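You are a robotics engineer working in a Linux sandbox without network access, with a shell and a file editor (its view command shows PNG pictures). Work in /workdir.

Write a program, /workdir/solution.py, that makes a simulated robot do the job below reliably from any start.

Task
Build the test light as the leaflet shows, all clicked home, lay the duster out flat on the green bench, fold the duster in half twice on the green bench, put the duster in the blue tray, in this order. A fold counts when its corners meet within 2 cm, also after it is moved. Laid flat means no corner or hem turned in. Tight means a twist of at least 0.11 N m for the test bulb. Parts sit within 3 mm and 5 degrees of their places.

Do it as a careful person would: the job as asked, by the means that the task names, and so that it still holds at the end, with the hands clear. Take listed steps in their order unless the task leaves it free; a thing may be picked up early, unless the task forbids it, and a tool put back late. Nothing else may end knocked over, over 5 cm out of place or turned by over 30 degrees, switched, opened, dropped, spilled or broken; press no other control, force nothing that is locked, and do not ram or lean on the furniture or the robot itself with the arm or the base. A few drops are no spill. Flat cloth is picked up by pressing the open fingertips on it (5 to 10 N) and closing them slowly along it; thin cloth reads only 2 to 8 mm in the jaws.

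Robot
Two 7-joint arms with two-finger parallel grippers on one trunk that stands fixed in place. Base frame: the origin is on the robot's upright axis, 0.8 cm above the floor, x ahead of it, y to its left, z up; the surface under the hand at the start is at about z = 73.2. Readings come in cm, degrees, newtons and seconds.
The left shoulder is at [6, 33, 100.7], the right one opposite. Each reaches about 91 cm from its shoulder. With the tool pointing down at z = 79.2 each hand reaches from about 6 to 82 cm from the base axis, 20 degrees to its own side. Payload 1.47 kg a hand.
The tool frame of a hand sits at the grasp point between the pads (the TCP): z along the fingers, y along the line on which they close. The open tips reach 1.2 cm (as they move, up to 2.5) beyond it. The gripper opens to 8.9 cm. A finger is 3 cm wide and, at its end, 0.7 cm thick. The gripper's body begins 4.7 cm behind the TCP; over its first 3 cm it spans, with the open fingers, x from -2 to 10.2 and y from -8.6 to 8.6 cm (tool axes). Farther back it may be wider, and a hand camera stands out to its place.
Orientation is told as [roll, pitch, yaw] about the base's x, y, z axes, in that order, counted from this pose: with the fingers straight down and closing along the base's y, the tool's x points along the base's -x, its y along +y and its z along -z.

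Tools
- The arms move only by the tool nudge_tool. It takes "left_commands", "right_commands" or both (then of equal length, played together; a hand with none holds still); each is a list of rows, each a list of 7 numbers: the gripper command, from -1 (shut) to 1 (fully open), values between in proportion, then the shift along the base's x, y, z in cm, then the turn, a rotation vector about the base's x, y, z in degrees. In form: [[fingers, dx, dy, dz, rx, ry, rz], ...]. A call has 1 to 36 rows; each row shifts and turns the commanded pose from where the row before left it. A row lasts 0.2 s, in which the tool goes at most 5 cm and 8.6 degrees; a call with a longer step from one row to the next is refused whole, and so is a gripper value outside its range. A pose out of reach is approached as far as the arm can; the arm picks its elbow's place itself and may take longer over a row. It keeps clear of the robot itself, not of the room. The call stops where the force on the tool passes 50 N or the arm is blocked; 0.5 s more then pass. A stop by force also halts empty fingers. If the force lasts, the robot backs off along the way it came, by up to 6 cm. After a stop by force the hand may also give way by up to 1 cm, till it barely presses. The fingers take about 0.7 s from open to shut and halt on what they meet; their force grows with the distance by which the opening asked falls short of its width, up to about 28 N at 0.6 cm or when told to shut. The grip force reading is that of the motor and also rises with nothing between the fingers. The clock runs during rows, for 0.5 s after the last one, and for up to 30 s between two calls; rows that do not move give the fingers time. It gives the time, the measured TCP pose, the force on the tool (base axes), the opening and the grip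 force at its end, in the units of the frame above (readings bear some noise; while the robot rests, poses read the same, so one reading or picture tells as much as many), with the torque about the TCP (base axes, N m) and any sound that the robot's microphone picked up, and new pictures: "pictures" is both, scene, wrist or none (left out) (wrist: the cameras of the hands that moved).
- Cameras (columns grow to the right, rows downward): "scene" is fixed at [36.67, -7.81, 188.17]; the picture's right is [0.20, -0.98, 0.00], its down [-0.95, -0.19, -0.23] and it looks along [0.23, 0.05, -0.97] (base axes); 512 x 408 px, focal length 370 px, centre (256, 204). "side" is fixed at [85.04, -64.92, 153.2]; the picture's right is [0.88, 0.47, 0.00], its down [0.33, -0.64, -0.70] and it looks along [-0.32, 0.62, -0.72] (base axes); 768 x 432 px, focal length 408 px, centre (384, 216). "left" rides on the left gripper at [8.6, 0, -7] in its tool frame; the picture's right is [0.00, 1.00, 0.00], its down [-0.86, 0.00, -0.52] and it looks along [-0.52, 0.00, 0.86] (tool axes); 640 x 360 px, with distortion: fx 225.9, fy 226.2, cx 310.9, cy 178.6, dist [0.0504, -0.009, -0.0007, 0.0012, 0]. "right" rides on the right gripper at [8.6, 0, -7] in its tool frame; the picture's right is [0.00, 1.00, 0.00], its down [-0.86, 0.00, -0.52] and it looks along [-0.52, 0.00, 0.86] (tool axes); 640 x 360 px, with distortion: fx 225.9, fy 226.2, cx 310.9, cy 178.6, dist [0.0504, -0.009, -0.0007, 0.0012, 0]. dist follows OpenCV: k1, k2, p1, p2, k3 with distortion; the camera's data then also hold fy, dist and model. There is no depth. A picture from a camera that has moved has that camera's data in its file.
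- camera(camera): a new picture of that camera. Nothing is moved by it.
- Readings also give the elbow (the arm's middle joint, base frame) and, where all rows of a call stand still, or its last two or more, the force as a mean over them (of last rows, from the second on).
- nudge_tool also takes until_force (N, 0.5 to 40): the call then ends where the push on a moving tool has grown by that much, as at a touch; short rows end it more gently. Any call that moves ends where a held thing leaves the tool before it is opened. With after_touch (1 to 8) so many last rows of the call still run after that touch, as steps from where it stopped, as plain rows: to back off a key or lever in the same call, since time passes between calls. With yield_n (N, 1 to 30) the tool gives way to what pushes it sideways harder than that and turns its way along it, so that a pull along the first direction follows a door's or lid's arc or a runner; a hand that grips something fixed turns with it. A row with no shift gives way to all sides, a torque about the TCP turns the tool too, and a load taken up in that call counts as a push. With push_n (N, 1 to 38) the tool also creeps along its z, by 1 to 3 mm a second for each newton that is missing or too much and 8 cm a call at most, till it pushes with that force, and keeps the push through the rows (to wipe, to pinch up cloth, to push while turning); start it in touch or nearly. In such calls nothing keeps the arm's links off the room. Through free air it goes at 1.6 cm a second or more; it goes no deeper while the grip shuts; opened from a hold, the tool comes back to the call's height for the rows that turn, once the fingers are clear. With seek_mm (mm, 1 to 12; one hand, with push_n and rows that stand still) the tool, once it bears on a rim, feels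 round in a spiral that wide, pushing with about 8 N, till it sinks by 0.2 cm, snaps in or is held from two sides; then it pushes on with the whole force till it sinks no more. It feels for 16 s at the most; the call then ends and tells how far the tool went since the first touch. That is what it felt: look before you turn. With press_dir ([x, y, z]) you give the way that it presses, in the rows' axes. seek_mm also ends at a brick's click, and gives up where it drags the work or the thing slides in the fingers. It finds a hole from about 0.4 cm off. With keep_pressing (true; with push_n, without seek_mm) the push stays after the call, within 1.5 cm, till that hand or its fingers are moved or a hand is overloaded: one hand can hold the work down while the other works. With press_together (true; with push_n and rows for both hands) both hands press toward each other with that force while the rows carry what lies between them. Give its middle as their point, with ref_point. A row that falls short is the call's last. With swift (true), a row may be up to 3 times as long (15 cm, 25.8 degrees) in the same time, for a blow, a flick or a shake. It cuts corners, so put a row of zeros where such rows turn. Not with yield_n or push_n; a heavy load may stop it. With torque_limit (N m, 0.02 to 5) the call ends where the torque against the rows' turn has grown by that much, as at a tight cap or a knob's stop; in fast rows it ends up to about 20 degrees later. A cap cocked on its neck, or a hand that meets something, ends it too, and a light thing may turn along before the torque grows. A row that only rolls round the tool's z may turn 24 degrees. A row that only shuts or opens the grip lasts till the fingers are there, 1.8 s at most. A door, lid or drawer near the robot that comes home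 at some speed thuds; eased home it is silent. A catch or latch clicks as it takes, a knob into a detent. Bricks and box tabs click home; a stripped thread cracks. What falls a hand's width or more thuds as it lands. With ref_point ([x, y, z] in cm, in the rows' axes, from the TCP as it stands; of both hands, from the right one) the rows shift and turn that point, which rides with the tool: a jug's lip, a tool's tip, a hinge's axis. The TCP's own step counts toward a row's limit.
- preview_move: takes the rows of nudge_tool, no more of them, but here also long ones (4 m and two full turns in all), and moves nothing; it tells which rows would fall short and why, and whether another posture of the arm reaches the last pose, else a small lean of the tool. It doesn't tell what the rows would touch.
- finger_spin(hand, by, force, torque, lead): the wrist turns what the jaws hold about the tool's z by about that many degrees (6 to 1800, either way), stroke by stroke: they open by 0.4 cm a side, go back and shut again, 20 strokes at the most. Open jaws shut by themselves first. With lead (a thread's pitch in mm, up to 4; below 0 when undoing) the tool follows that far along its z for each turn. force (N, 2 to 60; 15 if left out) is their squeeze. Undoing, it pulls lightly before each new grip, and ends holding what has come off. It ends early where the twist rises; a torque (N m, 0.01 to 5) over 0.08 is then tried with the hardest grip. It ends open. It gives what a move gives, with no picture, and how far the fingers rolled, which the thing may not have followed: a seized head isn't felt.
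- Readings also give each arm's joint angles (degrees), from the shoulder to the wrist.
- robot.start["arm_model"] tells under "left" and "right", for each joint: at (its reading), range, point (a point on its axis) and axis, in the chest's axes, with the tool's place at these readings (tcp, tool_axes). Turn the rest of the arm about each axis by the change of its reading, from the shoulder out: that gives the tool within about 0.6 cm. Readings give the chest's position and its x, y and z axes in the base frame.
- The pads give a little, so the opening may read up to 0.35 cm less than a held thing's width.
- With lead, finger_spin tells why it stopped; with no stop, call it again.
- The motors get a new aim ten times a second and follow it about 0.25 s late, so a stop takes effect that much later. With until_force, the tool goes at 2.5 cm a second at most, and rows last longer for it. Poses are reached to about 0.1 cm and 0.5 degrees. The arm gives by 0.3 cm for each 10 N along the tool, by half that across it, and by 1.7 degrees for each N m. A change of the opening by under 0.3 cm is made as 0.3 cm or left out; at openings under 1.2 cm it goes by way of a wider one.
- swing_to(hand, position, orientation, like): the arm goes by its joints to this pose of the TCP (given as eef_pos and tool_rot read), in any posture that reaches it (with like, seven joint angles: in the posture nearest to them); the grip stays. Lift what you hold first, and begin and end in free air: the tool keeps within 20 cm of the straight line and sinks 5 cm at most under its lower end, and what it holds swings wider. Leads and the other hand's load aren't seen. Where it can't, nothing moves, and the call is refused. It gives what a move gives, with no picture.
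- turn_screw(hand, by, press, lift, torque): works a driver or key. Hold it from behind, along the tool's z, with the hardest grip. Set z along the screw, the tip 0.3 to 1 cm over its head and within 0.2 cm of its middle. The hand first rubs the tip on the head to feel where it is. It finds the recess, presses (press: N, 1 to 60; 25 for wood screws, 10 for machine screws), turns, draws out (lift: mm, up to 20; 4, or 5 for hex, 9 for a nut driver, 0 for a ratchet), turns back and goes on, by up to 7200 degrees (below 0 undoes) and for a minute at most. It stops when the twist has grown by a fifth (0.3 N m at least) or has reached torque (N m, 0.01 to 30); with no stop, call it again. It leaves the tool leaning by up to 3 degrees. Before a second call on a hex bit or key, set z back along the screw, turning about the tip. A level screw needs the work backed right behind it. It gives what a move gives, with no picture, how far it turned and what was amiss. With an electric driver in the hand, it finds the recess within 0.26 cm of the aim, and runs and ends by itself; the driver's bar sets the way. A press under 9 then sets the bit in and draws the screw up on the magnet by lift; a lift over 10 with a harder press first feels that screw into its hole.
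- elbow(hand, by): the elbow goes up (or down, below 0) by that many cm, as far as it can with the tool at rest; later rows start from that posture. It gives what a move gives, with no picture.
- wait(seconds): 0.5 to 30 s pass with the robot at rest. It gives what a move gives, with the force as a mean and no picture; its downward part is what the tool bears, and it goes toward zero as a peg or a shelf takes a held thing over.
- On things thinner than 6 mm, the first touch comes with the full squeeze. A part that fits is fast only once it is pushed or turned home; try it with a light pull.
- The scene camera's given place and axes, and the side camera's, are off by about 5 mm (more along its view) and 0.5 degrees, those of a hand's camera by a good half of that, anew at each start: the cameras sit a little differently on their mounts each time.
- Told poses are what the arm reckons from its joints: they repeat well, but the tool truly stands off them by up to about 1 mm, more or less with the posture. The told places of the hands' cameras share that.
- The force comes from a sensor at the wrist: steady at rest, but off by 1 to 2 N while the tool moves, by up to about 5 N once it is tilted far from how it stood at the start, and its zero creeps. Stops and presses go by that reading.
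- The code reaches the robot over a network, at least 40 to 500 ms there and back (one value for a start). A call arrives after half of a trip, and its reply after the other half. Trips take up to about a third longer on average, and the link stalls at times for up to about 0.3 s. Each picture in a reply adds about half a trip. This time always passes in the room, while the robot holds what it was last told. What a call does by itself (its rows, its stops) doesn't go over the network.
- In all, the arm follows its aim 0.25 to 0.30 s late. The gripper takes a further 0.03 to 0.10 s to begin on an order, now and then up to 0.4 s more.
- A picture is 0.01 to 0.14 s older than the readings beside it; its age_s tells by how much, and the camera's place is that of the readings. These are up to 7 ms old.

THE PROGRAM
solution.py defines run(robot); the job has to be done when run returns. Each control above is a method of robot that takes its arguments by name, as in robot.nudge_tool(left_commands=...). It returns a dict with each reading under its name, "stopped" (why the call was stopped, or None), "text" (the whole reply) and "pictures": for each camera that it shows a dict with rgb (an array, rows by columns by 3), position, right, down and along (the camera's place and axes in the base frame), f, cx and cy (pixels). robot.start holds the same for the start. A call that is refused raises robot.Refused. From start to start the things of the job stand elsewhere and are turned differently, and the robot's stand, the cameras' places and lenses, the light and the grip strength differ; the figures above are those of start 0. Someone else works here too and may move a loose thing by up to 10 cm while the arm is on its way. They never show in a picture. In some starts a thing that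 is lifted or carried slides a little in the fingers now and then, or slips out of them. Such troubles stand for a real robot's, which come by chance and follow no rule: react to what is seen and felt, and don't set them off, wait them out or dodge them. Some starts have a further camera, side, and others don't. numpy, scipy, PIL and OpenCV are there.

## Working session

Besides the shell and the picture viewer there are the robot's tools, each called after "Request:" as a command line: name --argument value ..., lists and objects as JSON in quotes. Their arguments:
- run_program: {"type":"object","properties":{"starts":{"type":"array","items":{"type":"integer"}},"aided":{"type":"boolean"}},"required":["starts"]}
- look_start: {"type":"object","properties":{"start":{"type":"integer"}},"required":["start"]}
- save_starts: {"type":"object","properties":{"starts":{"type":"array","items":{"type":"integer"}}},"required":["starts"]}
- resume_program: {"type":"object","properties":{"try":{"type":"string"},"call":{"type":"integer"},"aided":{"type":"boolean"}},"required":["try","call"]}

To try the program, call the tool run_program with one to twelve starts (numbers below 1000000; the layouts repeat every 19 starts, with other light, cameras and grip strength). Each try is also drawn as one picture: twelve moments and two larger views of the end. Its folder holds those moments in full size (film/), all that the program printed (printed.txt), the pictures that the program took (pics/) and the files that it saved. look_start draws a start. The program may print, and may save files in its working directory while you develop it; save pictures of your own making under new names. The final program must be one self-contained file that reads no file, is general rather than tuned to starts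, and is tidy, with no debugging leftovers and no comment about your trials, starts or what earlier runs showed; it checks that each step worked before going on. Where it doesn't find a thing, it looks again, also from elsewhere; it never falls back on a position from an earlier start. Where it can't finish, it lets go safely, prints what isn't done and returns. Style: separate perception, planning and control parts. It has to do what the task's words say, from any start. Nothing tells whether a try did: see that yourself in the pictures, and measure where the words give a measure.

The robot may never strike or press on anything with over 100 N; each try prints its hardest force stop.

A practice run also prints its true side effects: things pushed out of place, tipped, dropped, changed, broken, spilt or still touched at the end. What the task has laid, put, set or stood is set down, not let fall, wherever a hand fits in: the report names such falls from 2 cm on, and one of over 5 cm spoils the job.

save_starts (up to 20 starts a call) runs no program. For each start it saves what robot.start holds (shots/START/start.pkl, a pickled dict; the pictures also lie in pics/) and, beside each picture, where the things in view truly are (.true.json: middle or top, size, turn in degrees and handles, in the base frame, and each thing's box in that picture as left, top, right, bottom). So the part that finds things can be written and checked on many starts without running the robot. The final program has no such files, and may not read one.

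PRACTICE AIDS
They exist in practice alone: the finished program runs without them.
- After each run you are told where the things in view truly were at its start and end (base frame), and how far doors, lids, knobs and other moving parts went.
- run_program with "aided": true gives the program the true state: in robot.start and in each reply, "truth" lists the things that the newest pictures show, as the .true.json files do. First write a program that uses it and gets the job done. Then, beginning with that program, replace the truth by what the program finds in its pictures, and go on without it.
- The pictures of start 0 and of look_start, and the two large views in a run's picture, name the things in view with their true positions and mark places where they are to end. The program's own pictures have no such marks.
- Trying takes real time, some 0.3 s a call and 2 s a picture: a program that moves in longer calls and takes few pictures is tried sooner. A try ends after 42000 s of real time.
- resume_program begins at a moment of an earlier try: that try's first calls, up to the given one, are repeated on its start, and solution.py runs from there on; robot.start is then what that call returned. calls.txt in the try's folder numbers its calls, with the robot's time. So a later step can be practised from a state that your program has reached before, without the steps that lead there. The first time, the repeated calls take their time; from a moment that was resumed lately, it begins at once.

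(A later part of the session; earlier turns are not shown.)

View /workdir/m.png

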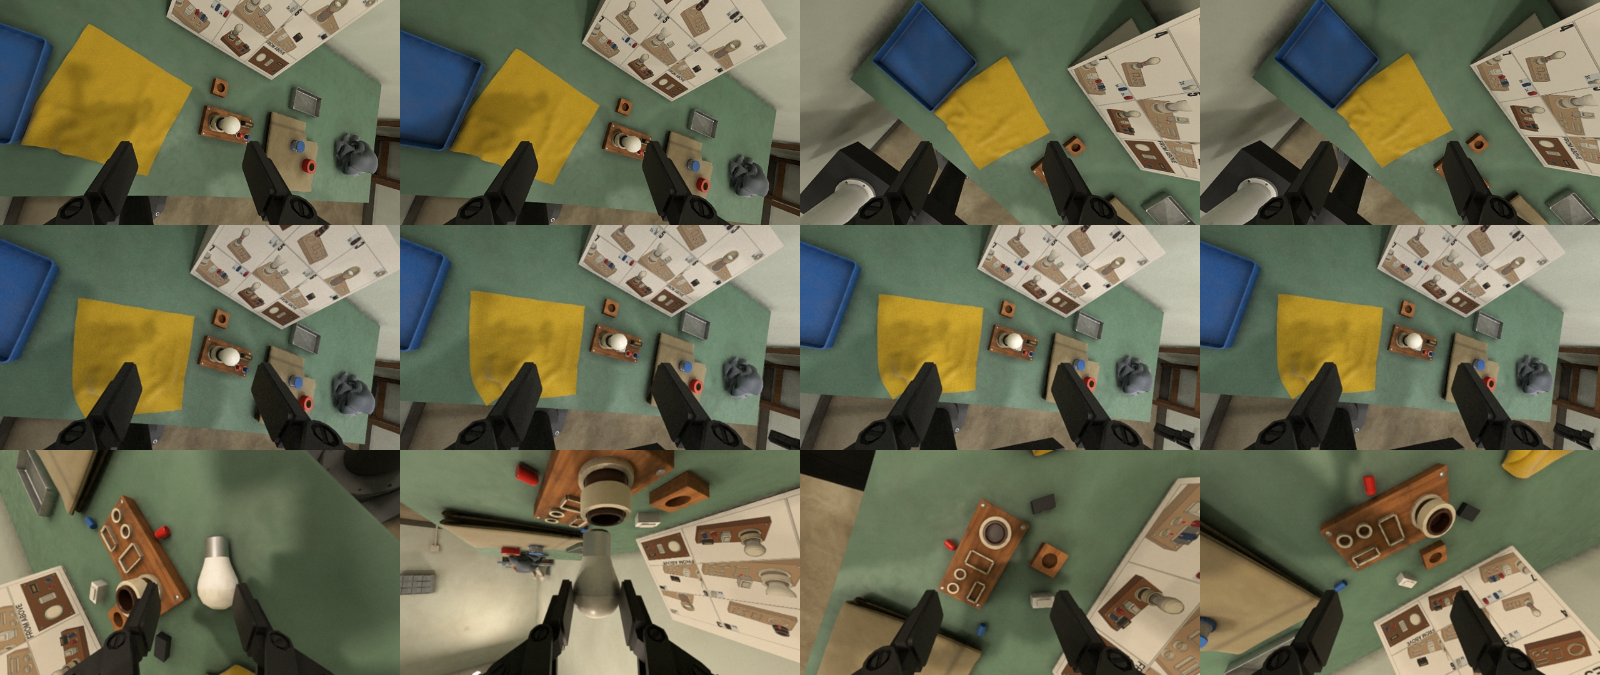

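```bash
cd /workdir; cat src/50_grasp.py | sed -n 1,140p; cat src/26_parts.py
```

```text
@dataclass
class Transfer:
    """How one hand takes a part and sets it down elsewhere."""

    start: np.ndarray
    goal: np.ndarray
    grip: np.ndarray  # The tool's pose in the part's frame.
    width: float
    opening: float
    into_seat: bool


def closing_lines(part, pose):
    """The nearly level directions in which the jaws can close on the part, each with its width."""
    axes = pose[:3, :3].T
    if not part.is_round:
        lines = list(zip(axes, part.size))
    elif abs(axes[2, 2]) > 0.85:
        lines = [(unit(np.cross(axes[2], at_height(heading(angle), 0))), part.size[0]) for angle in range(0, 180, 15)]
    else:
        across = unit(np.cross(axes[2], UP))
        lines = [(across, part.size[0]), (axes[2], part.size[2])]
        if part is BULB:
            lines = [(turn(axes[2] * roll) @ across, part.size[0]) for roll in (0, 18, -18, 30, -30)]
    return [(side * line, width) for line, width in lines for side in (1, -1) if abs(line[2]) < 0.52]


class TransferPlanner:
    """Plans the next step that brings a part nearer to its seat."""

    PITCHES = (0, 8, -8, 16, -16, 24, -24, 33, -33, 45, 52, 57, 61)

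    def __init__(self, scene, hand, part, pose):
        self.scene, self.hand, self.part, self.pose = scene, hand, part, pose
        self.space = scene.space(without=[part])

    def progress(self, next_hand):
        """Straight into the seat if the part is upright; else stood up or, from upside down, laid down. Or None."""
        tilt, axis = tilt_of(self.pose), self.pose[:3, 2]
        transfer = self.search(lambda line: [axis], None) if tilt < 40 or self.part is BULB else None
        if transfer or tilt < 10 or self.part is BULB:
            return transfer
        if tilt > 130:
            return self.search(lambda line: [np.cross(line, axis), np.cross(axis, line)], self.free_spots(next_hand))
        return self.search(lambda line: [axis], self.free_spots(next_hand))

    def relocations(self, next_hand):
        """Transfers that only move the part to another spot, or turn it round there."""
        for spot in self.free_spots(next_hand):
            transfer = self.search(lambda line: [UP], [spot])
            if transfer and np.abs(apply(transfer.goal, self.part.corners) - apply(self.pose, self.part.corners)).max() > 1:
                yield transfer

    def step(self, next_hand):
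        """A transfer that is progress, or else one after which the next hand can make progress. Or None."""
        return self.progress(next_hand) or next(
            (transfer for transfer in self.relocations(next_hand)
             if TransferPlanner(self.scene, next_hand, self.part, transfer.goal).progress(next_hand)), None)

    def free_spots(self, next_hand):
        """A few roomy places on the bench, within easy reach of the hand that is to go on from there."""
        places = grid((self.scene.low[0] + 5, -14), (19, 32), 1.5).reshape(-1, 2)
        places = places[support(places) == 0]
        footprints = cKDTree(self.space.points[:, :2])
        behind = places - heading(next_hand.outward(places)) * np.array([6, 12])[:, None, None]
        costs = (length(places - self.pose[:2, 3]) / 30 - np.minimum(footprints.query(places)[0], 7)
                 - np.minimum(footprints.query(behind)[0].min(0), 7) / 2 + np.maximum(self.scene.low[0] + 14 - places[:, 0], 0) / 3)
        for hand in (self.hand, next_hand):
            costs += np.maximum(np.abs(length(places - hand.shoulder[:2]) - 54) - 10, 0) / 3
        spots = []
        for place in places[np.argsort(costs)]:
            if len(spots) < 5 and footprints.query(place)[0] > 3.5 and all(length(place - spot) > 6 for spot in spots):
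                spots.append(place)
        return [(spot, self.righting_costs(next_hand, spot)) for spot in spots]

    def righting_costs(self, hand, spot):
        """How hard it is to stand up a part that lies on the spot, for each direction in which its foot may point."""
        yaws = range(0, 360, 15)
        picks = np.array([tips_at(at_height(spot, 1.5), attitude(yaw, heading(yaw) * 57)) for yaw in yaws])
        costs = np.maximum(*(self.space.strain(hand, raised(picks, dz)) for dz in (0, 4)))
        gaps = self.space.clearance(picks, self.part.size[0] + 1.8)
        costs += np.where(gaps > 0.5, 2 * np.maximum(2 - gaps, 0), np.inf)
        return dict(zip(yaws, costs + 3 * np.isinf(np.roll(costs, 1) + np.roll(costs, -1))))

    def pad_pose(self, rotation, width, upward, floor, offset=0.0, lift=0.0):
        """The tool pose that grips the part with the pads clear of its support, both now and when `upward` is up.

        Also tells how far inside the pads' edges the part's grip point lies.
        """
        corners, line = apply(self.pose, self.part.corners), rotation[:, 1]
        height = self.part.grip_height if tilt_of(self.pose) < 130 else self.part.size[2] - self.part.grip_height
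        point = apply(self.pose, UP * height)
        point += line * ((self.part.middle(self.pose) - point) @ line)
        tips = point + rotation @ [offset, 0, 1.3 - lift]
        for direction, gap in ((UP, 0.15 + lift), (upward, floor)):
            lowest = tips @ direction - np.abs(direction @ rotation[:, :2]) @ [PAD_HALF_WIDTH, width / 2 + 1.4]
            tips += direction * max((corners @ direction).min() + gap - lowest, 0)
        across, _, along = (tips - point) @ rotation
        return tips_at(tips, rotation, width), min(along, PAD_HALF_WIDTH - abs(across))

    def clear_pick(self, rotation, width, upward, floor):
        """The best pose, opening and cost of a grip in this attitude, or None if no such grip is clear."""
        best = None
        for lift, offset, slack in itertools.product((0, 0.35, 0.7), (0, 0.6, -0.6, 1.1, -1.1, 1.42, -1.42), (1.8, 0.9)):
            pick, depth = self.pad_pose(rotation, width, upward, floor, offset, lift)
            cost = 2 * max(0.9 - depth, 0) + 1.5 * abs(offset) + lift + 1.8 - slack
            if depth > 0 and (best is None or cost < best[2]):
                gap = self.space.clearance([raised(pick, dz) for dz in (0, 1.5, 3.5)], width + slack).min()
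                cost += 4 * max(0.8 - gap, 0)
                if gap > 0.15 and (best is None or cost < best[2]):
                    best = pick, width + slack, cost
        return best

    def goals(self, righting, spots):
        """Poses in which the part may be set down after that turn, each with a cost."""
        part, rotation = self.part, righting @ self.pose[:3, :3]
        if spots is None:
            first = bearing(part.seat[:3, 0]) - bearing(rotation[:, 0])
            return [(pose_of(part.seat[:3, 3], turn(UP * (first + yaw)) @ rotation), 0)
                    for yaw in range(0, 360, 15 if part.is_round else 180)]
        goals, lies = [], abs(rotation[2, 2]) < 0.5
        for rank, (spot, yaws) in enumerate(spots):
            for yaw, cost in yaws.items():
                turned = turn(UP * (yaw - bearing(-rotation[:, 2]))) @ rotation
                place = at_height(spot - turned[:2, 2] * part.size[2] / 2, -(part.corners @ turned[2]).min())
                goals.append((pose_of(place, turned), 0.5 * rank + (cost if lies else 0)))
        return goals

    def search(self, stance, spots):
        """The best transfer to one of the spots, or into the seat if there are none.

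        `stance` gives, for a closing line, the directions that may point up afterwards.
        """
        floor = self.part.seat_floor if spots is None else min(0.15, self.part.grip_height - 1.5)
        attitudes = []
        for (line, width), pitch in itertools.product(closing_lines(self.part, self.pose), self.PITCHES):
            fingers = turn(line * pitch) @ unit(line * line[2] - UP)
            for upward in stance(line):
                lean = np.degrees(np.arccos(np.clip(-fingers @ upward, -1, 1)))
                if abs(line @ upward) < 0.52 and lean < (26 if spots is None and self.part is not BULB else 62):
class Finder:
    """Fits a part's silhouette to the pixels of its colour in some views."""

    def __init__(self, part, views, alike=(), covers=()):
        """`alike` are pieces of other things that may look like the part; `covers` are pieces that may hide it."""
        self.part, self.layers = part, []
        for view in views:
            counted = view.unhidden * view.outside(alike)
            own, green = view.colours[part.colour] * counted, view.colours["green"]
            counted *= np.maximum(view.outside(covers), own + green > 0)
            evidence = own - (own == 0) * (0.3 + 0.7 * green) * counted
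            self.layers.append((view, own, counted, cv2.GaussianBlur(evidence, (0, 0), 1.2)))

    def overlap(self, pose):
        pieces, total = self.part.at(pose), 0
        for view, _, _, evidence in self.layers:
            window = view.window(np.concatenate(pieces), 1)
            total += np.vdot(view.silhouette(pieces, window), cut_out(evidence, window))
        return float(total)

    def quality(self, pose):
        """1 where the silhouettes are full of the part's colour and there is none round them; 0 for no likeness."""
        pieces, sums = self.part.at(pose), np.full((2, 2), 1e-6)
        for view, own, counted, _ in self.layers:
            margin = int(0.7 * view.focal[0] / length(view.eye - pose[:3, 3])) + 2
            window = view.window(np.concatenate(pieces), margin)
            inside, own, counted = view.silhouette(pieces, window), cut_out(own, window), cut_out(counted, window)
            around = cv2.dilate(inside, np.ones((2 * margin, 2 * margin))) - cv2.dilate(inside, np.ones((3, 3)))
            telling = np.maximum(own > 0, 0.5 + 0.5 * cut_out(view.colours["green"], window))
            sums += [[np.vdot(inside, own), np.vdot(inside, counted * telling)],
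                     [np.vdot(around, own), np.vdot(around, counted)]]
        return sums[0, 0] / (sums[0, 1] + 10) - 2 * sums[1, 0] / (sums[1, 1] + 10)

    def refine(self, pose, resting=True, stride=0.4):
        """The best pose near the given one: slid and turned on its support, or else free in space."""
        middle, per_cm = self.part.middle(pose), 100 / self.part.size.max()
        free = [0, 1, 5] if resting else list(range(6))
        if resting and self.part.is_round and abs(pose[2, 2]) > 0.99:
            free = [0, 1]

        def moved(values):
            change = np.eye(6)[:, free] @ values
            return pose_of(middle + change[:3], turn(change[3:] * per_cm)) @ shifted(pose, -middle)

        simplex = np.vstack([np.zeros(len(free)), stride * np.eye(len(free))])
        return moved(optimize.minimize(lambda values: -self.overlap(moved(values)), simplex[0], method="Nelder-Mead",
                                       options={"initial_simplex": simplex, "xatol": stride / 30, "fatol": np.inf}).x)

    def marks(self, pose):
        """Above 0 if the face that would be the part's top shows its bore, strip or rocker; below 0 if it is plain."""
        spots = grid((-1, -1), (1, 1), 0.1).reshape(-1, 2)
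        spots = spots[length(spots) <= (1 if self.part.is_round else 2)]
        points = apply(pose, at_height(spots * (0.45 * self.part.size[:2] - 0.22), self.part.size[2] - 0.05))
        slope, total = at_height(spots, 1), 0
        for view, *_ in self.layers:
            sight = view.eye - points.mean(0)
            if unit(sight) @ pose[:3, 2] > 0.02 * max(length(sight), 17) and view.sample(view.unhidden, points).min() == 1:
                shades = np.log(view.sample(view.rgb, points) + 40.0)
                contrast = np.std(shades - slope @ np.linalg.lstsq(slope, shades)[0])
                own, green = (view.sample(view.colours[name], points) for name in (self.part.colour, "green"))
                total += min(contrast / 0.024 - 2, 1 - 10 * np.mean(green > own) + 5 * np.mean(own + green == 0))
        return np.clip(total, -1, 1) * self.part.is_marked

    def fit(self, place):
        """The likeliest way in which the part rests at about that place, and by how much it beats the next one."""
        poses = []
        for tilt in self.part.tilts:
            yaws = [0] if self.part.is_round and tilt in (0, 180) else range(0, 360, 30)
            guesses = [raised(self.part.resting(place, yaw, tilt), support(place)) for yaw in yaws]
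            poses.append(self.refine(max(guesses, key=self.overlap), stride=self.part.size.max() / 5))
            if 0 < tilt < 180:
                poses.append(self.refine(self.part.reversed(poses[-1])))
        overlaps = np.array([self.overlap(pose) for pose in poses])
        scores = overlaps / np.abs(overlaps).max(initial=1) + 0.12 * np.array([self.marks(pose) for pose in poses])
        return poses[np.argmax(scores)], np.diff(np.sort(np.r_[-1, scores]))[-1]

    def search(self, low, high):
        """Poses within the rectangle at which the part may lie, the likeliest first."""
        cell, radius = 0.3, self.part.size.mean() / 2
        places = grid(low, high, cell)
        points = at_height(places, support(places) + self.part.size.min() * 0.6)
        own, counted = (sum(layer[0].sample(layer[k], points) for layer in self.layers) for k in (1, 2))
        share = own / np.maximum(counted, 1)
        near, far = (ndimage.gaussian_filter(share, spread * radius / cell, mode="nearest") for spread in (0.8, 2))
        blobs = near - 1.5 * far
        peaks = (blobs == ndimage.maximum_filter(blobs, int(2 * radius / cell))) & (blobs > 0.03)
        poses = [self.fit(place)[0] for place in places[peaks][np.argsort(-blobs[peaks])[:8]]]
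        return [pose for pose in sorted(poses, key=self.quality, reverse=True) if self.quality(pose) > 0.3]
```

```bash
cd /workdir; cat > /tmp/b.py <<'E'
import glob,re,numpy as np
for f in sorted(glob.glob('/workdir/runs/07[01]_*/log.txt')):
    L=open(f).read().split('\n')
    for i,l in enumerate(L):
        if ' over ' in l:
            pl=[x for x in L[:i] if ' plan ' in x and 'grip' in x][-1]; tk=[x for x in L[:i] if ' took ' in x][-1]
            to=np.array(re.search(r'to \[(.*?)\]',pl)[1].split(),float); tr=np.array(re.search(r'true \[(.*?)\]',l)[1].split(),float)
            e=np.linalg.norm(tr[:2]-to); st=[x for x in L[i:i+4] if ' set ' in x]
            if e>0.33 or 'w4.5' in pl: print(f.split('/')[3],pl[11:].split(' to')[0],'|',tk.split()[-1],'e%.2f'%e,l.split()[-1],st and st[0][10:18])
E
python /tmp/b.py
```

```text
070_start0 right 33>47 w4.5 o6.3 grip[0.   0.77 6.27] | 4.45 e0.02 t1 True 1 [
070_start0 right 0>0 w3.6 o5.4 grip[0.  1.9 1.7] | 3.6 e0.97 t90 True 1 [
070_start0 right 0>0 w3.6 o5.4 grip[0.  1.9 0.6] | 3.6 e1.02 t90 True 1 [
070_start0 right 0>0 w3.6 o5.4 grip[0.  1.9 1.7] | 3.6 e0.89 t90 True 1 [
070_start0 right 8>8 w2.2 o4.0 grip[0.17 2.18 1.1 ] | 2.2 e1.13 t90 True 1 [
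070_start13 left 24>56 w4.5 o6.3 grip[0.   0.87 6.14] | 4.49 e0.20 t2 True 3 [
070_start13 left 33>33 w3.6 o5.4 grip[0.   2.35 1.07] | 3.61 e1.13 t90 True 1 [
070_start13 left 0>0 w1.4 o3.2 grip[-0.    1.98  1.7 ] | 1.36 e1.14 t90 True 1 [
070_start13 left 8>8 w2.1 o3.9 grip[-0.17  2.18  1.03] | 2.09 e1.17 t90 True 1 [
070_start16 left 37>54 w4.5 o6.3 grip[-0.43  2.04  6.39] | 4.39 e0.59 t5 True 3 [
070_start16 left 8>8 w3.6 o5.4 grip[-0.    2.09  0.13] | 3.6 e1.24 t90 True 1 [
070_start16 left 24>24 w1.4 o3.2 grip[0.   2.39 1.65] | 1.39 e1.16 t90 True 1 [
070_start16 left 8>8 w2.1 o3.9 grip[-0.17  2.18  1.03] | 2.11 e1.07 t90 True 1 [
070_start18 right 33>47 w4.5 o6.3 grip[0.   0.77 6.27] | 4.44 e0.11 t0 True 2 [
070_start18 right 0>0 w1.4 o3.2 grip[0.   1.98 1.7 ] | 1.41 e1.11 t90 True 1 [
070_start2 right 24>56 w4.5 o6.3 grip[-0.    0.87  6.14] | 4.4 e0.02 t1 True 1 [
070_start2 right 0>0 w3.6 o5.4 grip[0.  1.9 1.7] | 3.61 e1.08 t90 True 1 [
070_start2 right 0>0 w1.4 o3.2 grip[0.   1.98 1.7 ] | 1.37 e1.04 t90 True 1 [
070_start2 right 24>24 w2.1 o3.9 grip[0.5  2.4  1.03] | 2.07 e1.05 t90 True 1 [
070_start3 right 62>21 w4.5 o6.3 grip[-0.19  1.79  6.79] | 4.45 e0.35 t11 True 3 [
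070_start3 right 16>16 w2.2 o4.0 grip[-0.34  2.32  1.1 ] | 2.2 e1.15 t90 True 1 [
070_start3 right 0>0 w1.4 o3.2 grip[0.   1.98 1.3 ] | 1.4 e1.01 t90 True 1 [
070_start4 right 24>56 w4.5 o6.3 grip[0.   0.87 6.14] | 4.49 e0.10 t1 True 1 [
070_start4 right 8>8 w4.0 o5.8 grip[0.   0.15 3.45] | 4.0 e11.19 t0 True 2 [
070_start4 right 8>8 w2.2 o4.0 grip[1.58 2.18 1.1 ] | 2.2 e1.24 t90 True 1 [
070_start6 right 48>34 w4.5 o6.3 grip[0.18 1.52 6.59] | 4.44 e0.25 t3 True 1 [
070_start6 right 0>0 w2.1 o4.0 grip[-0.6   1.99  1.07] | 2.19 e1.09 t90 True 1 [
070_start6 right 0>0 w1.4 o3.2 grip[-0.    1.98  1.3 ] | 1.39 e0.93 t90 True 1 [
070_start8 right 62>18 w4.5 o6.3 grip[0.14 1.53 7.08] | 4.39 e0.39 t1 True 3 [
070_start8 right 16>16 w2.1 o4.0 grip[0.34 2.32 1.08] | 2.21 e1.08 t90 True 1 [
070_start8 right 0>0 w1.4 o3.2 grip[0.   1.98 0.6 ] | 1.4 e1.16 t90 True 1 [
070_start8 right 61>29 w1.4 o3.2 grip[0.   2.03 3.11] | 1.36 e0.34 t1 True 1 [
070_start8 right 8>8 w2.1 o3.9 grip[0.17 2.18 1.03] | 2.08 e1.00 t91 True 1 [
071_start1 left 24>24 w4.5 o6.3 grip[0.   1.02 5.3 ] | 4.36 e3.77 t80 True 1 [
071_start1 left 24>56 w4.5 o6.3 grip[0.   0.87 6.14] | 4.39 e0.15 t0 True 3 [
071_start1 left 0>0 w3.6 o5.4 grip[0.  1.9 1.7] | 3.6 e1.06 t90 True 1 [
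071_start1 left 33>33 w2.2 o4.0 grip[0.68 2.42 1.1 ] | 2.2 e0.84 t90 True 1 [
071_start1 left 0>0 w2.1 o3.9 grip[0.6  1.99 1.03] | 2.09 e1.00 t90 True 1 [
071_start10 right 37>54 w4.5 o6.3 grip[0.43 2.04 6.39] | 4.21 e0.86 t2 True 4 [
071_start11 right 45>35 w4.5 o6.3 grip[-0.    0.6   6.41] | 4.44 e0.12 t1 True 1 [
071_start11 right 0>0 w3.6 o5.4 grip[-0.   1.9  1.7] | 3.59 e1.01 t90 True 1 [
071_start11 right 0>0 w1.4 o3.2 grip[0.   1.98 1.7 ] | 1.41 e1.10 t90 True 1 [
071_start11 right 0>0 w1.4 o3.2 grip[0.   1.98 1.3 ] | 1.41 e1.10 t90 True 1 [
071_start12 right 24>56 w4.5 o6.3 grip[-0.    0.87  6.14] | 4.49 e0.08 t1 True 2 [
071_start12 right 0>0 w3.6 o5.4 grip[0.  1.9 2.8] | 3.67 e0.87 t90 True 1 [
071_start12 right 0>0 w2.2 o4.0 grip[-0.    1.99  1.1 ] | 2.16 e1.05 t90 True 1 [
071_start12 right 0>0 w1.4 o3.2 grip[0.   1.98 1.3 ] | 1.39 e0.94 t90 True 1 [
071_start14 right 37>54 w4.5 o6.3 grip[-0.43  2.04  6.39] | 4.32 e0.72 t4 True 3 [
071_start14 right 8>8 w2.1 o4.0 grip[0.17 2.18 1.08] | 2.21 e0.97 t90 True 1 [
071_start14 right 0>0 w1.4 o3.2 grip[0.   1.98 1.7 ] | 1.37 e1.15 t90 True 1 [
071_start14 right 0>0 w1.4 o3.2 grip[-0.    1.98  1.3 ] | 1.39 e0.99 t90 True 1 [
071_start15 right 45>35 w4.5 o6.3 grip[0.   0.6  6.41] | 4.44 e0.08 t1 True 3 [
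071_start15 right 24>24 w2.1 o4.0 grip[-0.5   2.4   1.07] | 2.21 e1.18 t90 True 1 [
071_start15 right 33>33 w2.2 o3.1 grip[-0.68  2.42  1.1 ] | 2.21 e1.11 t90 True 1 [
071_start15 right 8>8 w1.4 o2.3 grip[ 0.    2.17 -0.28] | 1.4 e1.02 t90 True 1 [
071_start17 right 0>0 w4.5 o6.3 grip[0.  0.  6.6] | 4.44 e0.04 t0 True 1 [
071_start17 right 8>8 w2.1 o4.0 grip[-0.17  2.18  1.07] | 2.19 e1.11 t90 True 1 [
071_start17 right 0>0 w1.4 o3.2 grip[0.   1.98 1.3 ] | 1.39 e1.01 t90 True 1 [
071_start18 right 24>56 w4.5 o6.3 grip[0.   0.87 6.14] | 4.44 e0.12 t0 True 2 [
071_start18 right 0>0 w1.4 o3.2 grip[-0.    1.98  1.7 ] | 1.41 e1.07 t90 True 1 [
071_start18 right 0>0 w1.4 o3.2 grip[0.   1.98 1.3 ] | 1.41 e0.93 t90 True 1 [
071_start3 right 62>21 w4.5 o6.3 grip[-0.19  1.79  6.79] | 4.45 e0.61 t4 True 3 [
071_start3 right 16>16 w2.2 o4.0 grip[-0.34  2.32  1.1 ] | 2.2 e1.14 t90 True 1 [
071_start3 right 0>0 w1.4 o3.2 grip[0.   1.98 1.7 ] | 1.35 e1.18 t90 True 1 [
071_start3 right 0>0 w1.4 o3.2 grip[0.   1.98 2.8 ] | 1.35 e1.14 t90 True 1 [
071_start3 right 0>0 w1.4 o3.2 grip[0.   1.98 1.3 ] | 1.4 e0.98 t90 True 1 [
071_start5 right 24>56 w4.5 o6.3 grip[0.   0.87 6.14] | 4.39 e0.06 t1 True 1 [
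071_start5 right 0>0 w3.6 o5.4 grip[-0.   1.9  1.7] | 3.6 e0.87 t88 True 1 [
071_start5 right 0>0 w1.4 o3.2 grip[0.   1.98 1.3 ] | 1.39 e0.89 t90 True 1 [
071_start7 right 33>47 w4.5 o6.3 grip[-0.    1.28  6.75] | 4.41 e0.23 t1 True 2 [
071_start7 right 0>0 w3.6 o5.4 grip[0.  1.9 1.7] | 3.6 e1.10 t90 True 1 [
071_start7 right 0>0 w1.4 o3.2 grip[0.   1.98 1.7 ] | 1.39 e1.15 t90 True 1 [
071_start7 right 0>0 w2.1 o3.9 grip[0.   1.99 1.03] | 2.09 e0.99 t90 True 1 [
071_start9 right 30>55 w4.5 o6.3 grip[0.37 1.68 5.75] | 4.41 e0.17 t2 True 2 [
071_start9 right 16>16 w3.6 o5.4 grip[0.   2.23 1.38] | 3.63 e1.09 t90 True 1 [
071_start9 right 0>0 w1.4 o3.2 grip[0.   1.98 1.7 ] | 1.4 e1.09 t90 True 1 [
071_start9 right 0>0 w1.4 o3.2 grip[0.   1.98 1.7 ] | 1.4 e1.19 t90 True 1 [
```

```bash
cd /workdir; grep -h ' set True' runs/07[01]_*/log.txt | sed 's/.*set True \([0-9]*\) \[\([^]]*\)\].*/\2 \1/' | awk '{print $3,$4}' | sort -g | head -8 | tr '\n' ';'; sed -n 140,175p src/50_grasp.py; cat fk.sh; grep -n "BULB *=" -A3 src/10_models.py | head; tail -32 dev/fake.py
```

```text
-1.99 4;-0.15 1;-0.14 1;-0.12 1;-0.11 1;-0.11 1;-0.11 1;-0.09 1;                if abs(line @ upward) < 0.52 and lean < (26 if spots is None and self.part is not BULB else 62):
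                    rotation = np.column_stack([np.cross(line, fingers), line, fingers])
                    cost = (abs(pitch) + lean) / (12 if spots is None else 30) + 3 * abs(line[2])
                    attitudes.append(((rotation, width, upward, floor), cost))
        if not attitudes:
            return None
        picks = np.array([self.pad_pose(*grip)[0] for grip, _ in attitudes])
        efforts = np.maximum(*(self.space.strain(self.hand, raised(picks, dz)) for dz in (0, 4)))
        efforts += [cost for _, cost in attitudes]
        stack = [HOLDER, RING, BULB]
        room = self.scene.space(stack if self.part in stack else [self.part], board=False) if spots is None else self.space
        best, lowest = None, np.inf
        for index in np.argsort(efforts):
            grip = attitudes[index][0]
            found = efforts[index] + 0.5 < lowest and self.clear_pick(*grip)
            if not found:
                continue
            pick, opening, cost = found
            goals = self.goals(Rotation.align_vectors([UP], [grip[2]])[0].as_matrix(), spots)
            places = np.array([goal @ inverse(self.pose) @ pick for goal, _ in goals]).reshape(-1, 4, 4)
            costs = [efforts[index] + cost + extra for _, extra in goals]
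            options = np.stack([places, raised(places, 2), raised(places, 4)], 1)
            choice, cost = room.best(self.hand, options, costs, grip[1] + 0.9, 0.2, 0.8, lowest)
            if choice is not None:
                best = Transfer(self.pose, goals[choice][0], inverse(self.pose) @ pick, grip[1], opening, spots is None)
                lowest = cost
        return best


def plan_drag(scene, hand, part):
    """From where to where the closed fingertips can drag a hemmed-in part by its top, or None."""
    space, pose = scene.space(without=[part]), scene.poses[part]
    points = apply(pose, part.skin)
    top = points[points[:, 2] > points[:, 2].max() - 0.1].mean(0)
    options, costs = [], []
    for angle, offset, flip in itertools.product(range(0, 360, 15), (0, 1.2), (0, 180)):
#!/bin/bash
cd /workdir; export OMP_NUM_THREADS=1 OPENBLAS_NUM_THREADS=1; (python dev/fake.py $1 > /tmp/a.txt 2>&1 &  python dev/fake.py $2 > /tmp/b.txt 2>&1; wait); cat /tmp/a.txt /tmp/b.txt | sed 's/@[-0-9,]*//g; s/r0>0/./g; s/l0>0/,/g; s/[rl]61>29/S/g; s/[rl]57>33/S/g; s/st280.0//; s/  */ /g' | cut -c1-400 | head -50
127:BULB = Part("test bulb", [lathe((0, 0.6), (0.2, 1.25), (2.4, 1.25)), lathe((2.4, 1.3), (4.6, 2.03)), GLOBE], "pale",
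128-            pose_of((0, 5.2, 4.75)), GLOBE_HEIGHT, is_marked=False, tilts=(0, 80), seat_depth=1.45)
129-SWITCH = Part("switch", [slab(4, 2.2, 0, 2.0), slab(2.4, 1.3, 2.0, 2.3)], "pale",
130-              pose_of((0, -0.5, 2.2)), 1.7, is_round=False)
--
167:TIGHT_BULB = pose_of((0, 5.2, 4.05))
168-
169-
        if p is not RING:
            P=plan_press(S.space([p],False),h,apply(S.poses[p],UP*p.size[2]),0); h.travel(S.space(),raised(P,2),0); h.move(P); h.move(raised(P,2.5))
            if tilt_of(P)<179: s+='p%d '%(180.5-tilt_of(P))
        out.append(s)
    print(tag,'%.0fs'%(time.time()-t0),*out,flush=True)
_r=Space.route
def route(self,hand,goal,opening,load,direct):
    try: return _r(self,hand,goal,opening,load,direct)
    except Mishap:
        q=hand.arm.solve(hand.frame @ goal[None])[0][0]
        print(hand.aim[:3,3],hand.read('joint angles').round(0),goal[:3,3],q.round(0),np.array([w[0][2,3] for w in self.ways_up(hand, hand.aim, hand.read("joint angles"), hand.opening, load)]),np.array([w[0][2,3] for w in self.ways_up(hand, goal, q, opening, load)]),self.clearance([raised(goal,z) for z in range(0,8)],opening,load)); raise
Space.route=route
def shuffle(C,seed):
    rng=np.random.default_rng(seed); S=C.scene; S.poses={}
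    for p in KIT:
        tr=S.space().tree
        while 1:
            xy=rng.uniform((-19,-21),(21,23)); P=p.resting(xy,rng.uniform(0,360),80 if p is BULB else rng.choice(p.tilts)); q=apply(P,p.skin)
            if support(q).max()==0 and min(tr.query(q+[0,0,z])[0].min() for z in(0,2,4,6))>.3 and min(length(xy-h.shoulder[:2]) for h in C.hands)<77: break
        S.poses[p]=P
if __name__=='__main__':
    import traceback
    for k in map(int,sys.argv[1:]):
        try:
            C=world(k%19)[0]
            if k>18: shuffle(C,k)
            walk(C,k)
        except (Mishap,Failure) as e: print(k,repr(e),[(f.name,f.lineno) for f in traceback.extract_tb(e.__traceback__)][1:],flush=True)
def from_state(k,path):
    R=Fake(k); c=Workcell(Link(R)); d=pickle.load(open(path,'rb'))
    for h,x in zip(c.hands,d['hands']): h.frame,h.mount,h.told_mount,_,_=x; h.is_calibrated=True; h.view=lambda:None
    S=c.scene=Scene.__new__(Scene); S.tray=d.get('tray'); S.low,S.high,S.clutter=d['low'],d['high'],d['clutter']; S.poses={KIT[i]:P for i,P in d['poses'].items()}; S.fitted=[KIT[i] for i in d['fitted']]; return c
```

```bash
cd /workdir; cat dev/ed.py; cat > /tmp/e.py <<'E'
import sys; sys.path.insert(0,'dev'); from ed import *
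sub('50','''    def clear_pick(self, rotation, width, upward, floor):''','''    def clear_pick(self, rotation, width, upward, floor, least_depth):''')
sub('50','if depth > 0 and (best','if depth > least_depth and (best')
sub('50','''self.clear_pick(*grip)''','''self.clear_pick(*grip, least_depth)''')
sub('50','''        attitudes = []
        for (line, width), pitch''','''        least_depth = 0.75 * (spots is None and self.part is BULB)  # A globe shifts in a shallower grip.
        attitudes = []
        for (line, width), pitch''')
sub('75','''                if before - height > 0.5 * part.seat_depth:
                    return True
        return height < enough''','''                if before - height > 0.5 * part.seat_depth:
                    return height > -0.7
        return -0.7 < height < enough''')
E
python /tmp/e.py; ./build.sh dev/trace.py dev/c1.py; timeout 560 ./fk.sh "3 10 16 6" "8 14 9 7"
```

```text
def sub(f,a,b,n=1):
    f='/workdir/src/'+f if not '/' in f else f
    import glob; f=glob.glob(f+'*')[0]
    s=open(f).read(); assert s.count(a)>=1,(f,a); open(f,'w').write(s.replace(a,b) if n==0 else s.replace(a,b,n))
def block(f,start,end,new):
    """replace from the line holding `start` up to (not including) the text `end` (None: end of file)"""
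    import glob; f=glob.glob('/workdir/src/'+f+'*')[0]
    s=open(f).read(); i=s.index(start); j=len(s) if end is None else s.index(end,i+len(start)); open(f,'w').write(s[:i]+new+s[j:])
3 34s hold:r8>8 p8 ring:. bulb:r37>37(6s) r57>23 st168/8 p8 swit:r8>8(5s) brid:S . term:r16>16 S . neon:. S . 
10 32s hold:r8>8 ring:. bulb:r24>56 swit:r8>8 brid:. S . term:. S . neon:.(6s) S . 
16 53s hold:, ring:, bulb:l19>19(11s) l33>47 swit:l8>8(2s) l33>57 l8>8 brid:l8>8(5s) l52>38 , term:l24>24(3s) S , neon:l16>16(2s) S , 
6 27s hold:. ring:.(3s) bulb:r29>29 r24>56 swit:r8>8 brid:. S . term:r52>38 . neon:. S . 
8 48s hold:. ring:. bulb:r19>19(15s) r24>56 swit:r33>57 r8>8 brid:r16>16(2s) S . term:r8>8 S . neon:. S . 
14 31s hold:. ring:. bulb:.(4s) r24>56 swit:r8>8 brid:. S . term:. S . neon:. S . 
9 26s hold:. ring:. bulb:r33>47 swit:r8>8 brid:r16>16 S . term:. S . neon:. S . 
7 42s hold:. ring:. bulb:r18>18(12s) r57>23 swit:r8>8(4s) brid:. S . term:. S . neon:. S . 
```

```bash
cd /workdir; cat > /tmp/c.py <<'E'
import sys,re; sys.path.insert(0,'dev')
from fake import *
for k in (3,1):
  for l in [l for l in open(f'runs/071_start{k}/log.txt') if ' look ' in l][:9]:
    n,v=re.search(r'#(\d+) .* v(\d+)',l).groups(); p=f'runs/071_start{k}/c{n}.state'; c=from_state(k,p); f=pickle.load(open(p,'rb'))['folder']
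    V=loadv(glob.glob(f'runs/071_start{k}/v/%03d*'%(int(v)-1))[0]); S=c.scene
    d=Outline.find([V],'yellow',.15,(S.low[0]-4,-10),(30,S.high[1])); way=Folder.TUGS[f['tugs']%4]; goal=np.maximum(f['place']+way*(16.5,13.5),S.low+1.7)
    P=plan_tug(S.space(),c.left,d,way,goal); a,ln=azimuth_and_lean(P[1]); t=[apply(p,[0,0,2.5])[:2].round() for p in P[1:3]]
    print(k,n,way,'goal',goal.round(),t[0],t[1],int(a),ln.round())
E
python /tmp/c.py; grep -n "TUG_OPENING\|PRESS_HEIGHT" src/10_models.py src/00_head.py
```

```text
3 733 [1 1] goal [10. 40.] [ 2. 31.] [10. 40.] 48 [24. -1.]
3 742 [-1 -1] goal [-21.  13.] [-8. 22.] [-21.  13.] -146 [0. 0.]
3 754 [ 1 -1] goal [10. 13.] [-12.  12.] [10. 13.] 2 [ 34. -13.]
3 766 [-1  1] goal [-21.  40.] [-20.  29.] [-21.  40.] 93 [0. 0.]
3 778 [1 1] goal [10. 40.] [-4. 35.] [10. 40.] 19 [24.  1.]
3 790 [-1 -1] goal [-21.  13.] [-21.  24.] [-21.  13.] -91 [0. 0.]
3 802 [ 1 -1] goal [10. 13.] [-11.  14.] [10. 13.] 0 [23. -8.]
3 814 [-1  1] goal [-21.  40.] [-19.  33.] [-21.  40.] 107 [0. 0.]
3 826 [1 1] goal [10. 40.] [-5. 37.] [10. 40.] 13 [24.  1.]
1 571 [1 1] goal [ 8. 39.] [ 4. 38.] [ 8. 39.] 2 [0. 0.]
1 580 [-1 -1] goal [-21.  12.] [-3. 24.] [-21.  12.] 35 [-23.  -6.]
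1 589 [ 1 -1] goal [ 8. 12.] [-1. 20.] [ 8. 12.] -41 [0. 0.]
1 598 [-1  1] goal [-21.  39.] [-6. 38.] [-21.  39.] -4 [0. 0.]
1 607 [1 1] goal [ 8. 39.] [ 4. 38.] [ 8. 39.] 11 [0. 0.]
1 616 [-1 -1] goal [-21.  12.] [-11.  27.] [-21.  12.] -121 [-22.  -9.]
1 625 [ 1 -1] goal [ 8. 12.] [ 3. 19.] [ 8. 12.] -52 [0. 0.]
1 634 [-1  1] goal [-21.  39.] [-12.  35.] [-21.  39.] -21 [-10.  -7.]
1 643 [1 1] goal [ 8. 39.] [ 5. 38.] [ 8. 39.] 3 [0. 0.]
src/10_models.py:16:TUG_OPENING = 1.5
src/10_models.py:17:PRESS_HEIGHT = 0.4  # From here the fingertips feel their way down onto the cloth.
```

```bash
cd /workdir; cat > /tmp/e.py <<'E'
import sys; sys.path.insert(0,'dev'); from ed import *
sub('30','''        self.is_whole = bool(ndimage.binary_erosion(seen, iterations=4)[edge].all())''','''        self.hidden = self.points[~ndimage.binary_erosion(seen, iterations=4, border_value=1)[edge]]''')
block('80','    def look(self):','    def check_unmoved','''    def look(self):
        """The duster's whole outline, from above the place where it should be or else from wherever it is found."""
        hand, side = self.cell.use(self.hand), (34, 30, 19)[len(self.folds)]
        elsewhere = iter([self.place, self.scene.tray[:2, 3], (10, 10), (-10, 10), (15, 40)])
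        area, views = slab(side, side, 0, 0) + at_height(self.last_seen, 0), []
        for _ in range(9):
            views.append(self.cell.look(hand, area, 5 + side))
            duster = Outline.find(views, "yellow", self.level(), (self.scene.low[0] - 4, -10), (30, self.scene.high[1]))
            if not duster:
                area = slab(side, side, 0, 0) + at_height(next(elsewhere, self.place), 0)
            elif len(duster.hidden):
                area = at_height(duster.hidden[::8, None] + 2 * self.TUGS, 0).reshape(-1, 3)
            else:
                self.last_seen = duster.middle
                return duster
        raise Failure("the duster is nowhere to be seen")

''')
sub('80','''        hand.move(start, step=2.5)
        count''','''        hand.rest()
        hand.move(start, step=2.5)
        count''')
sub('80','''        self.check_unmoved(self.hand, duster)
''','''            hand.rest()
        self.check_unmoved(self.hand, duster)
''')
sub('80','''        hand.rest()
        if not duster.is_seen_in''','''        if not duster.is_seen_in''')
sub('60','''    def play(self, rows, **options):
        """Plays the rows, and tells why they were stopped, if they were."""
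''','''    def play(self, rows, push=0, **options):
        """Plays the rows, pressing with that push, and tells why they were stopped, if they were."""
        if push:
            options["push_n"] = max(1.0, *(push + hand.push_zero for hand in self.hands))
''')
sub('60','''    @property
    def twist(self):''','''    @property
    def push_zero(self):
        """The push along the fingers that the sensor tells in free air."""
        return float(-self.force_zero @ (self.frame @ self.pose)[:3, 2])

    @property
    def twist(self):''')
sub('60','stop or "push_n" in options','stop or push')
sub('80','push_n=','push=',0); sub('75','push_n=','push=',0)
sub('/workdir/dev/trace.py',"'push_n' in k","'push' in k")
E
python /tmp/e.py; grep -n "push_n" src/*.py; cat > dev/x1.py <<'E'
LIMIT[0]=900
def shot(f,tag):
    L=f.cell.link; F=f.hand.frame; c=np.mean([h.pose[:3,3] for h in f.team.hands],0)-[0,0,8]; ims=[]
    for cam in ('side','left'):
        try: p=L.call('camera',camera=cam)['pictures'][cam]
        except Mishap: ims.append(np.zeros((256,256,3),np.uint8)); continue
        v=View(p,inverse(F)@View.told_pose(p)); n=130 if cam=='side' else 260
        ims.append(cv2.resize(cv2.getRectSubPix(v.rgb[...,::-1].copy(),(n,n),tuple(v.project(c)) if cam=='side' else (311,150)),(256,256),interpolation=cv2.INTER_CUBIC))
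    cv2.imwrite('shot_%s.png'%tag,np.vstack(ims))
def rel(f,lay,tag):
    c=np.mean([apply(h.pose,[0,0,2.45]) for h in lay.hands],0); C=corners(f.hand.frame); a=lay.along
    log(tag,'z%.1f'%c[2],'along',((C-c)[:,:2]@a).round(1),'across',((C-c)[:,:2]@[-a[1],a[0]]).round(1),'z',C[:,2].round(1))
class Done(Exception): pass
def fold(f,duster,lay):
    team=f.pinch(duster,lay,6,(0.1,0.62))
    save_state(f.cell,'p%d'%len(f.folds),dict(folds=f.folds,tugs=f.tugs,place=f.place,last_seen=f.last_seen,lay=([h.side for h in lay.hands],lay.stations,lay.along,lay.width))); log('PINCHED #%d'%_N[0])
    lay_down(f,lay)
def lay_down(f,lay):
    team=f.team=Team(*lay.hands); S=lay.stations; rel(f,lay,'pinch')
    team.move(*raised(S[1:3],2.5),step=2.5); shot(f,'a'); rel(f,lay,'high')
    team.move(S[2],step=2.5); rel(f,lay,'hang')
    team.move(*S[3:5],step=4.99); shot(f,'b'); rel(f,lay,'half')
    team.move(*S[5:-1],step=1.5); rel(f,lay,'down')
    f.folds.append(lay.along); f.last_seen=S[-2,:,:2,3].mean(0)-6*lay.along
    team.fingers(1.3,2.2,3,3,3,3,shift=at_height(0.5*lay.along,0.3)); team.move(S[-1],opening=3)
    f.look(); raise Done
Folder.fold=fold
after(Hand,'rest',lambda h,x:TAG[0]=='tug' and log('  pz %.1f lean %d'%(h.push_zero,180-tilt_of(h.pose))))
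_t=Folder.tug
def tug(f,*a):
    TAG[0]='tug'
    try: _t(f,*a)
    finally: TAG[0]='c'
Folder.tug=tug
RESUME=None
def run(robot):
    try:
        if RESUME:
            c=load_state(robot,'/workdir/runs/%s_start%d/%s.state'%(RESUME[0],start_id(),RESUME[1])); f=Folder.__new__(Folder); f.cell,f.scene,f.hand=c,c.scene,c.left; f.__dict__.update(c.folder)
            if 'lay' in c.folder: lay_down(f,Lay(tuple(getattr(c,s) for s in f.lay[0]),*f.lay[1:],0))
            f.finish()
        else: c=Workcell(Link(robot)); c.find_bench(); c.use(c.right); Folder(c).finish()
    except Done: pass
    except Exception as e: log('EXC',traceback.format_exc()[-600:])
E
grep -n "def raised" -A6 src/00_head.py;  grep -n "def shifted" -A6 src/00_head.py; grep -n "def tips_at" -A6 src/*.py; grep -n "def attitude" -A8 src/*.py
```

```text
src/60_hand.py:33:            options["push_n"] = max(1.0, *(push + hand.push_zero for hand in self.hands))
93:def raised(pose, dz):
94-    return shifted(pose, UP * dz)
95-
96-
97-def attitude(azimuth, lean=(0, 0)):
98-    """Tool rotation: the camera side faces `azimuth`, the fingers lean by the level vector `lean`."""
99-    return turn([lean[1], -lean[0], 0]) @ turn(UP * (azimuth + 180)) @ TOOL_DOWN
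89:def shifted(pose, offset):
90-    return pose_of(offset) @ pose
91-
92-
93-def raised(pose, dz):
94-    return shifted(pose, UP * dz)
95-
src/10_models.py:29:def tips_at(point, rotation, opening=0.0):
src/10_models.py-30-    """The tool pose that puts the fingertips at a point."""
src/10_models.py-31-    return pose_of(np.asarray(point, float) - rotation[..., :3, 2] * tip_reach(opening), rotation[..., :3, :3])
src/10_models.py-32-
src/10_models.py-33-
src/10_models.py-34-def gripper_boxes(opening):
src/10_models.py-35-    """Low and high corners of boxes round one half of the gripper; the other half is mirrored in y."""
src/00_head.py:97:def attitude(azimuth, lean=(0, 0)):
src/00_head.py-98-    """Tool rotation: the camera side faces `azimuth`, the fingers lean by the level vector `lean`."""
src/00_head.py-99-    return turn([lean[1], -lean[0], 0]) @ turn(UP * (azimuth + 180)) @ TOOL_DOWN
src/00_head.py-100-
src/00_head.py-101-
src/00_head.py-102-def azimuth_and_lean(rotation):
src/00_head.py-103-    axis = rotation[:3, 2]
src/00_head.py-104-    lean = unit(axis[:2]) * np.degrees(np.arctan2(length(axis[:2]), -axis[2]))
src/00_head.py-105-    return bearing(turn([-lean[1], lean[0], 0]) @ rotation[:3, 0]), lean
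```

```bash
cd /workdir; cat > /tmp/e.py <<'E'
import sys; sys.path.insert(0,'dev'); from ed import *
sub('55','''        poses = tips_at(tips + UP * PAD_HALF_WIDTH * np.abs(rotations[..., 2, :1]), rotations, opening)
''','''        to_middle = UP * np.abs(rotations[..., 2, :1]) + at_height(lean / max(length(lean), 12), 0)
        poses = tips_at(tips + PAD_HALF_WIDTH * to_middle, rotations, opening)
''')
sub('55','duster.points[index] + 1.2 *','duster.points[index] + 1.4 *')
E
python /tmp/e.py; ./build.sh dev/trace.py dev/x1.py
```

```text
(no output)
```

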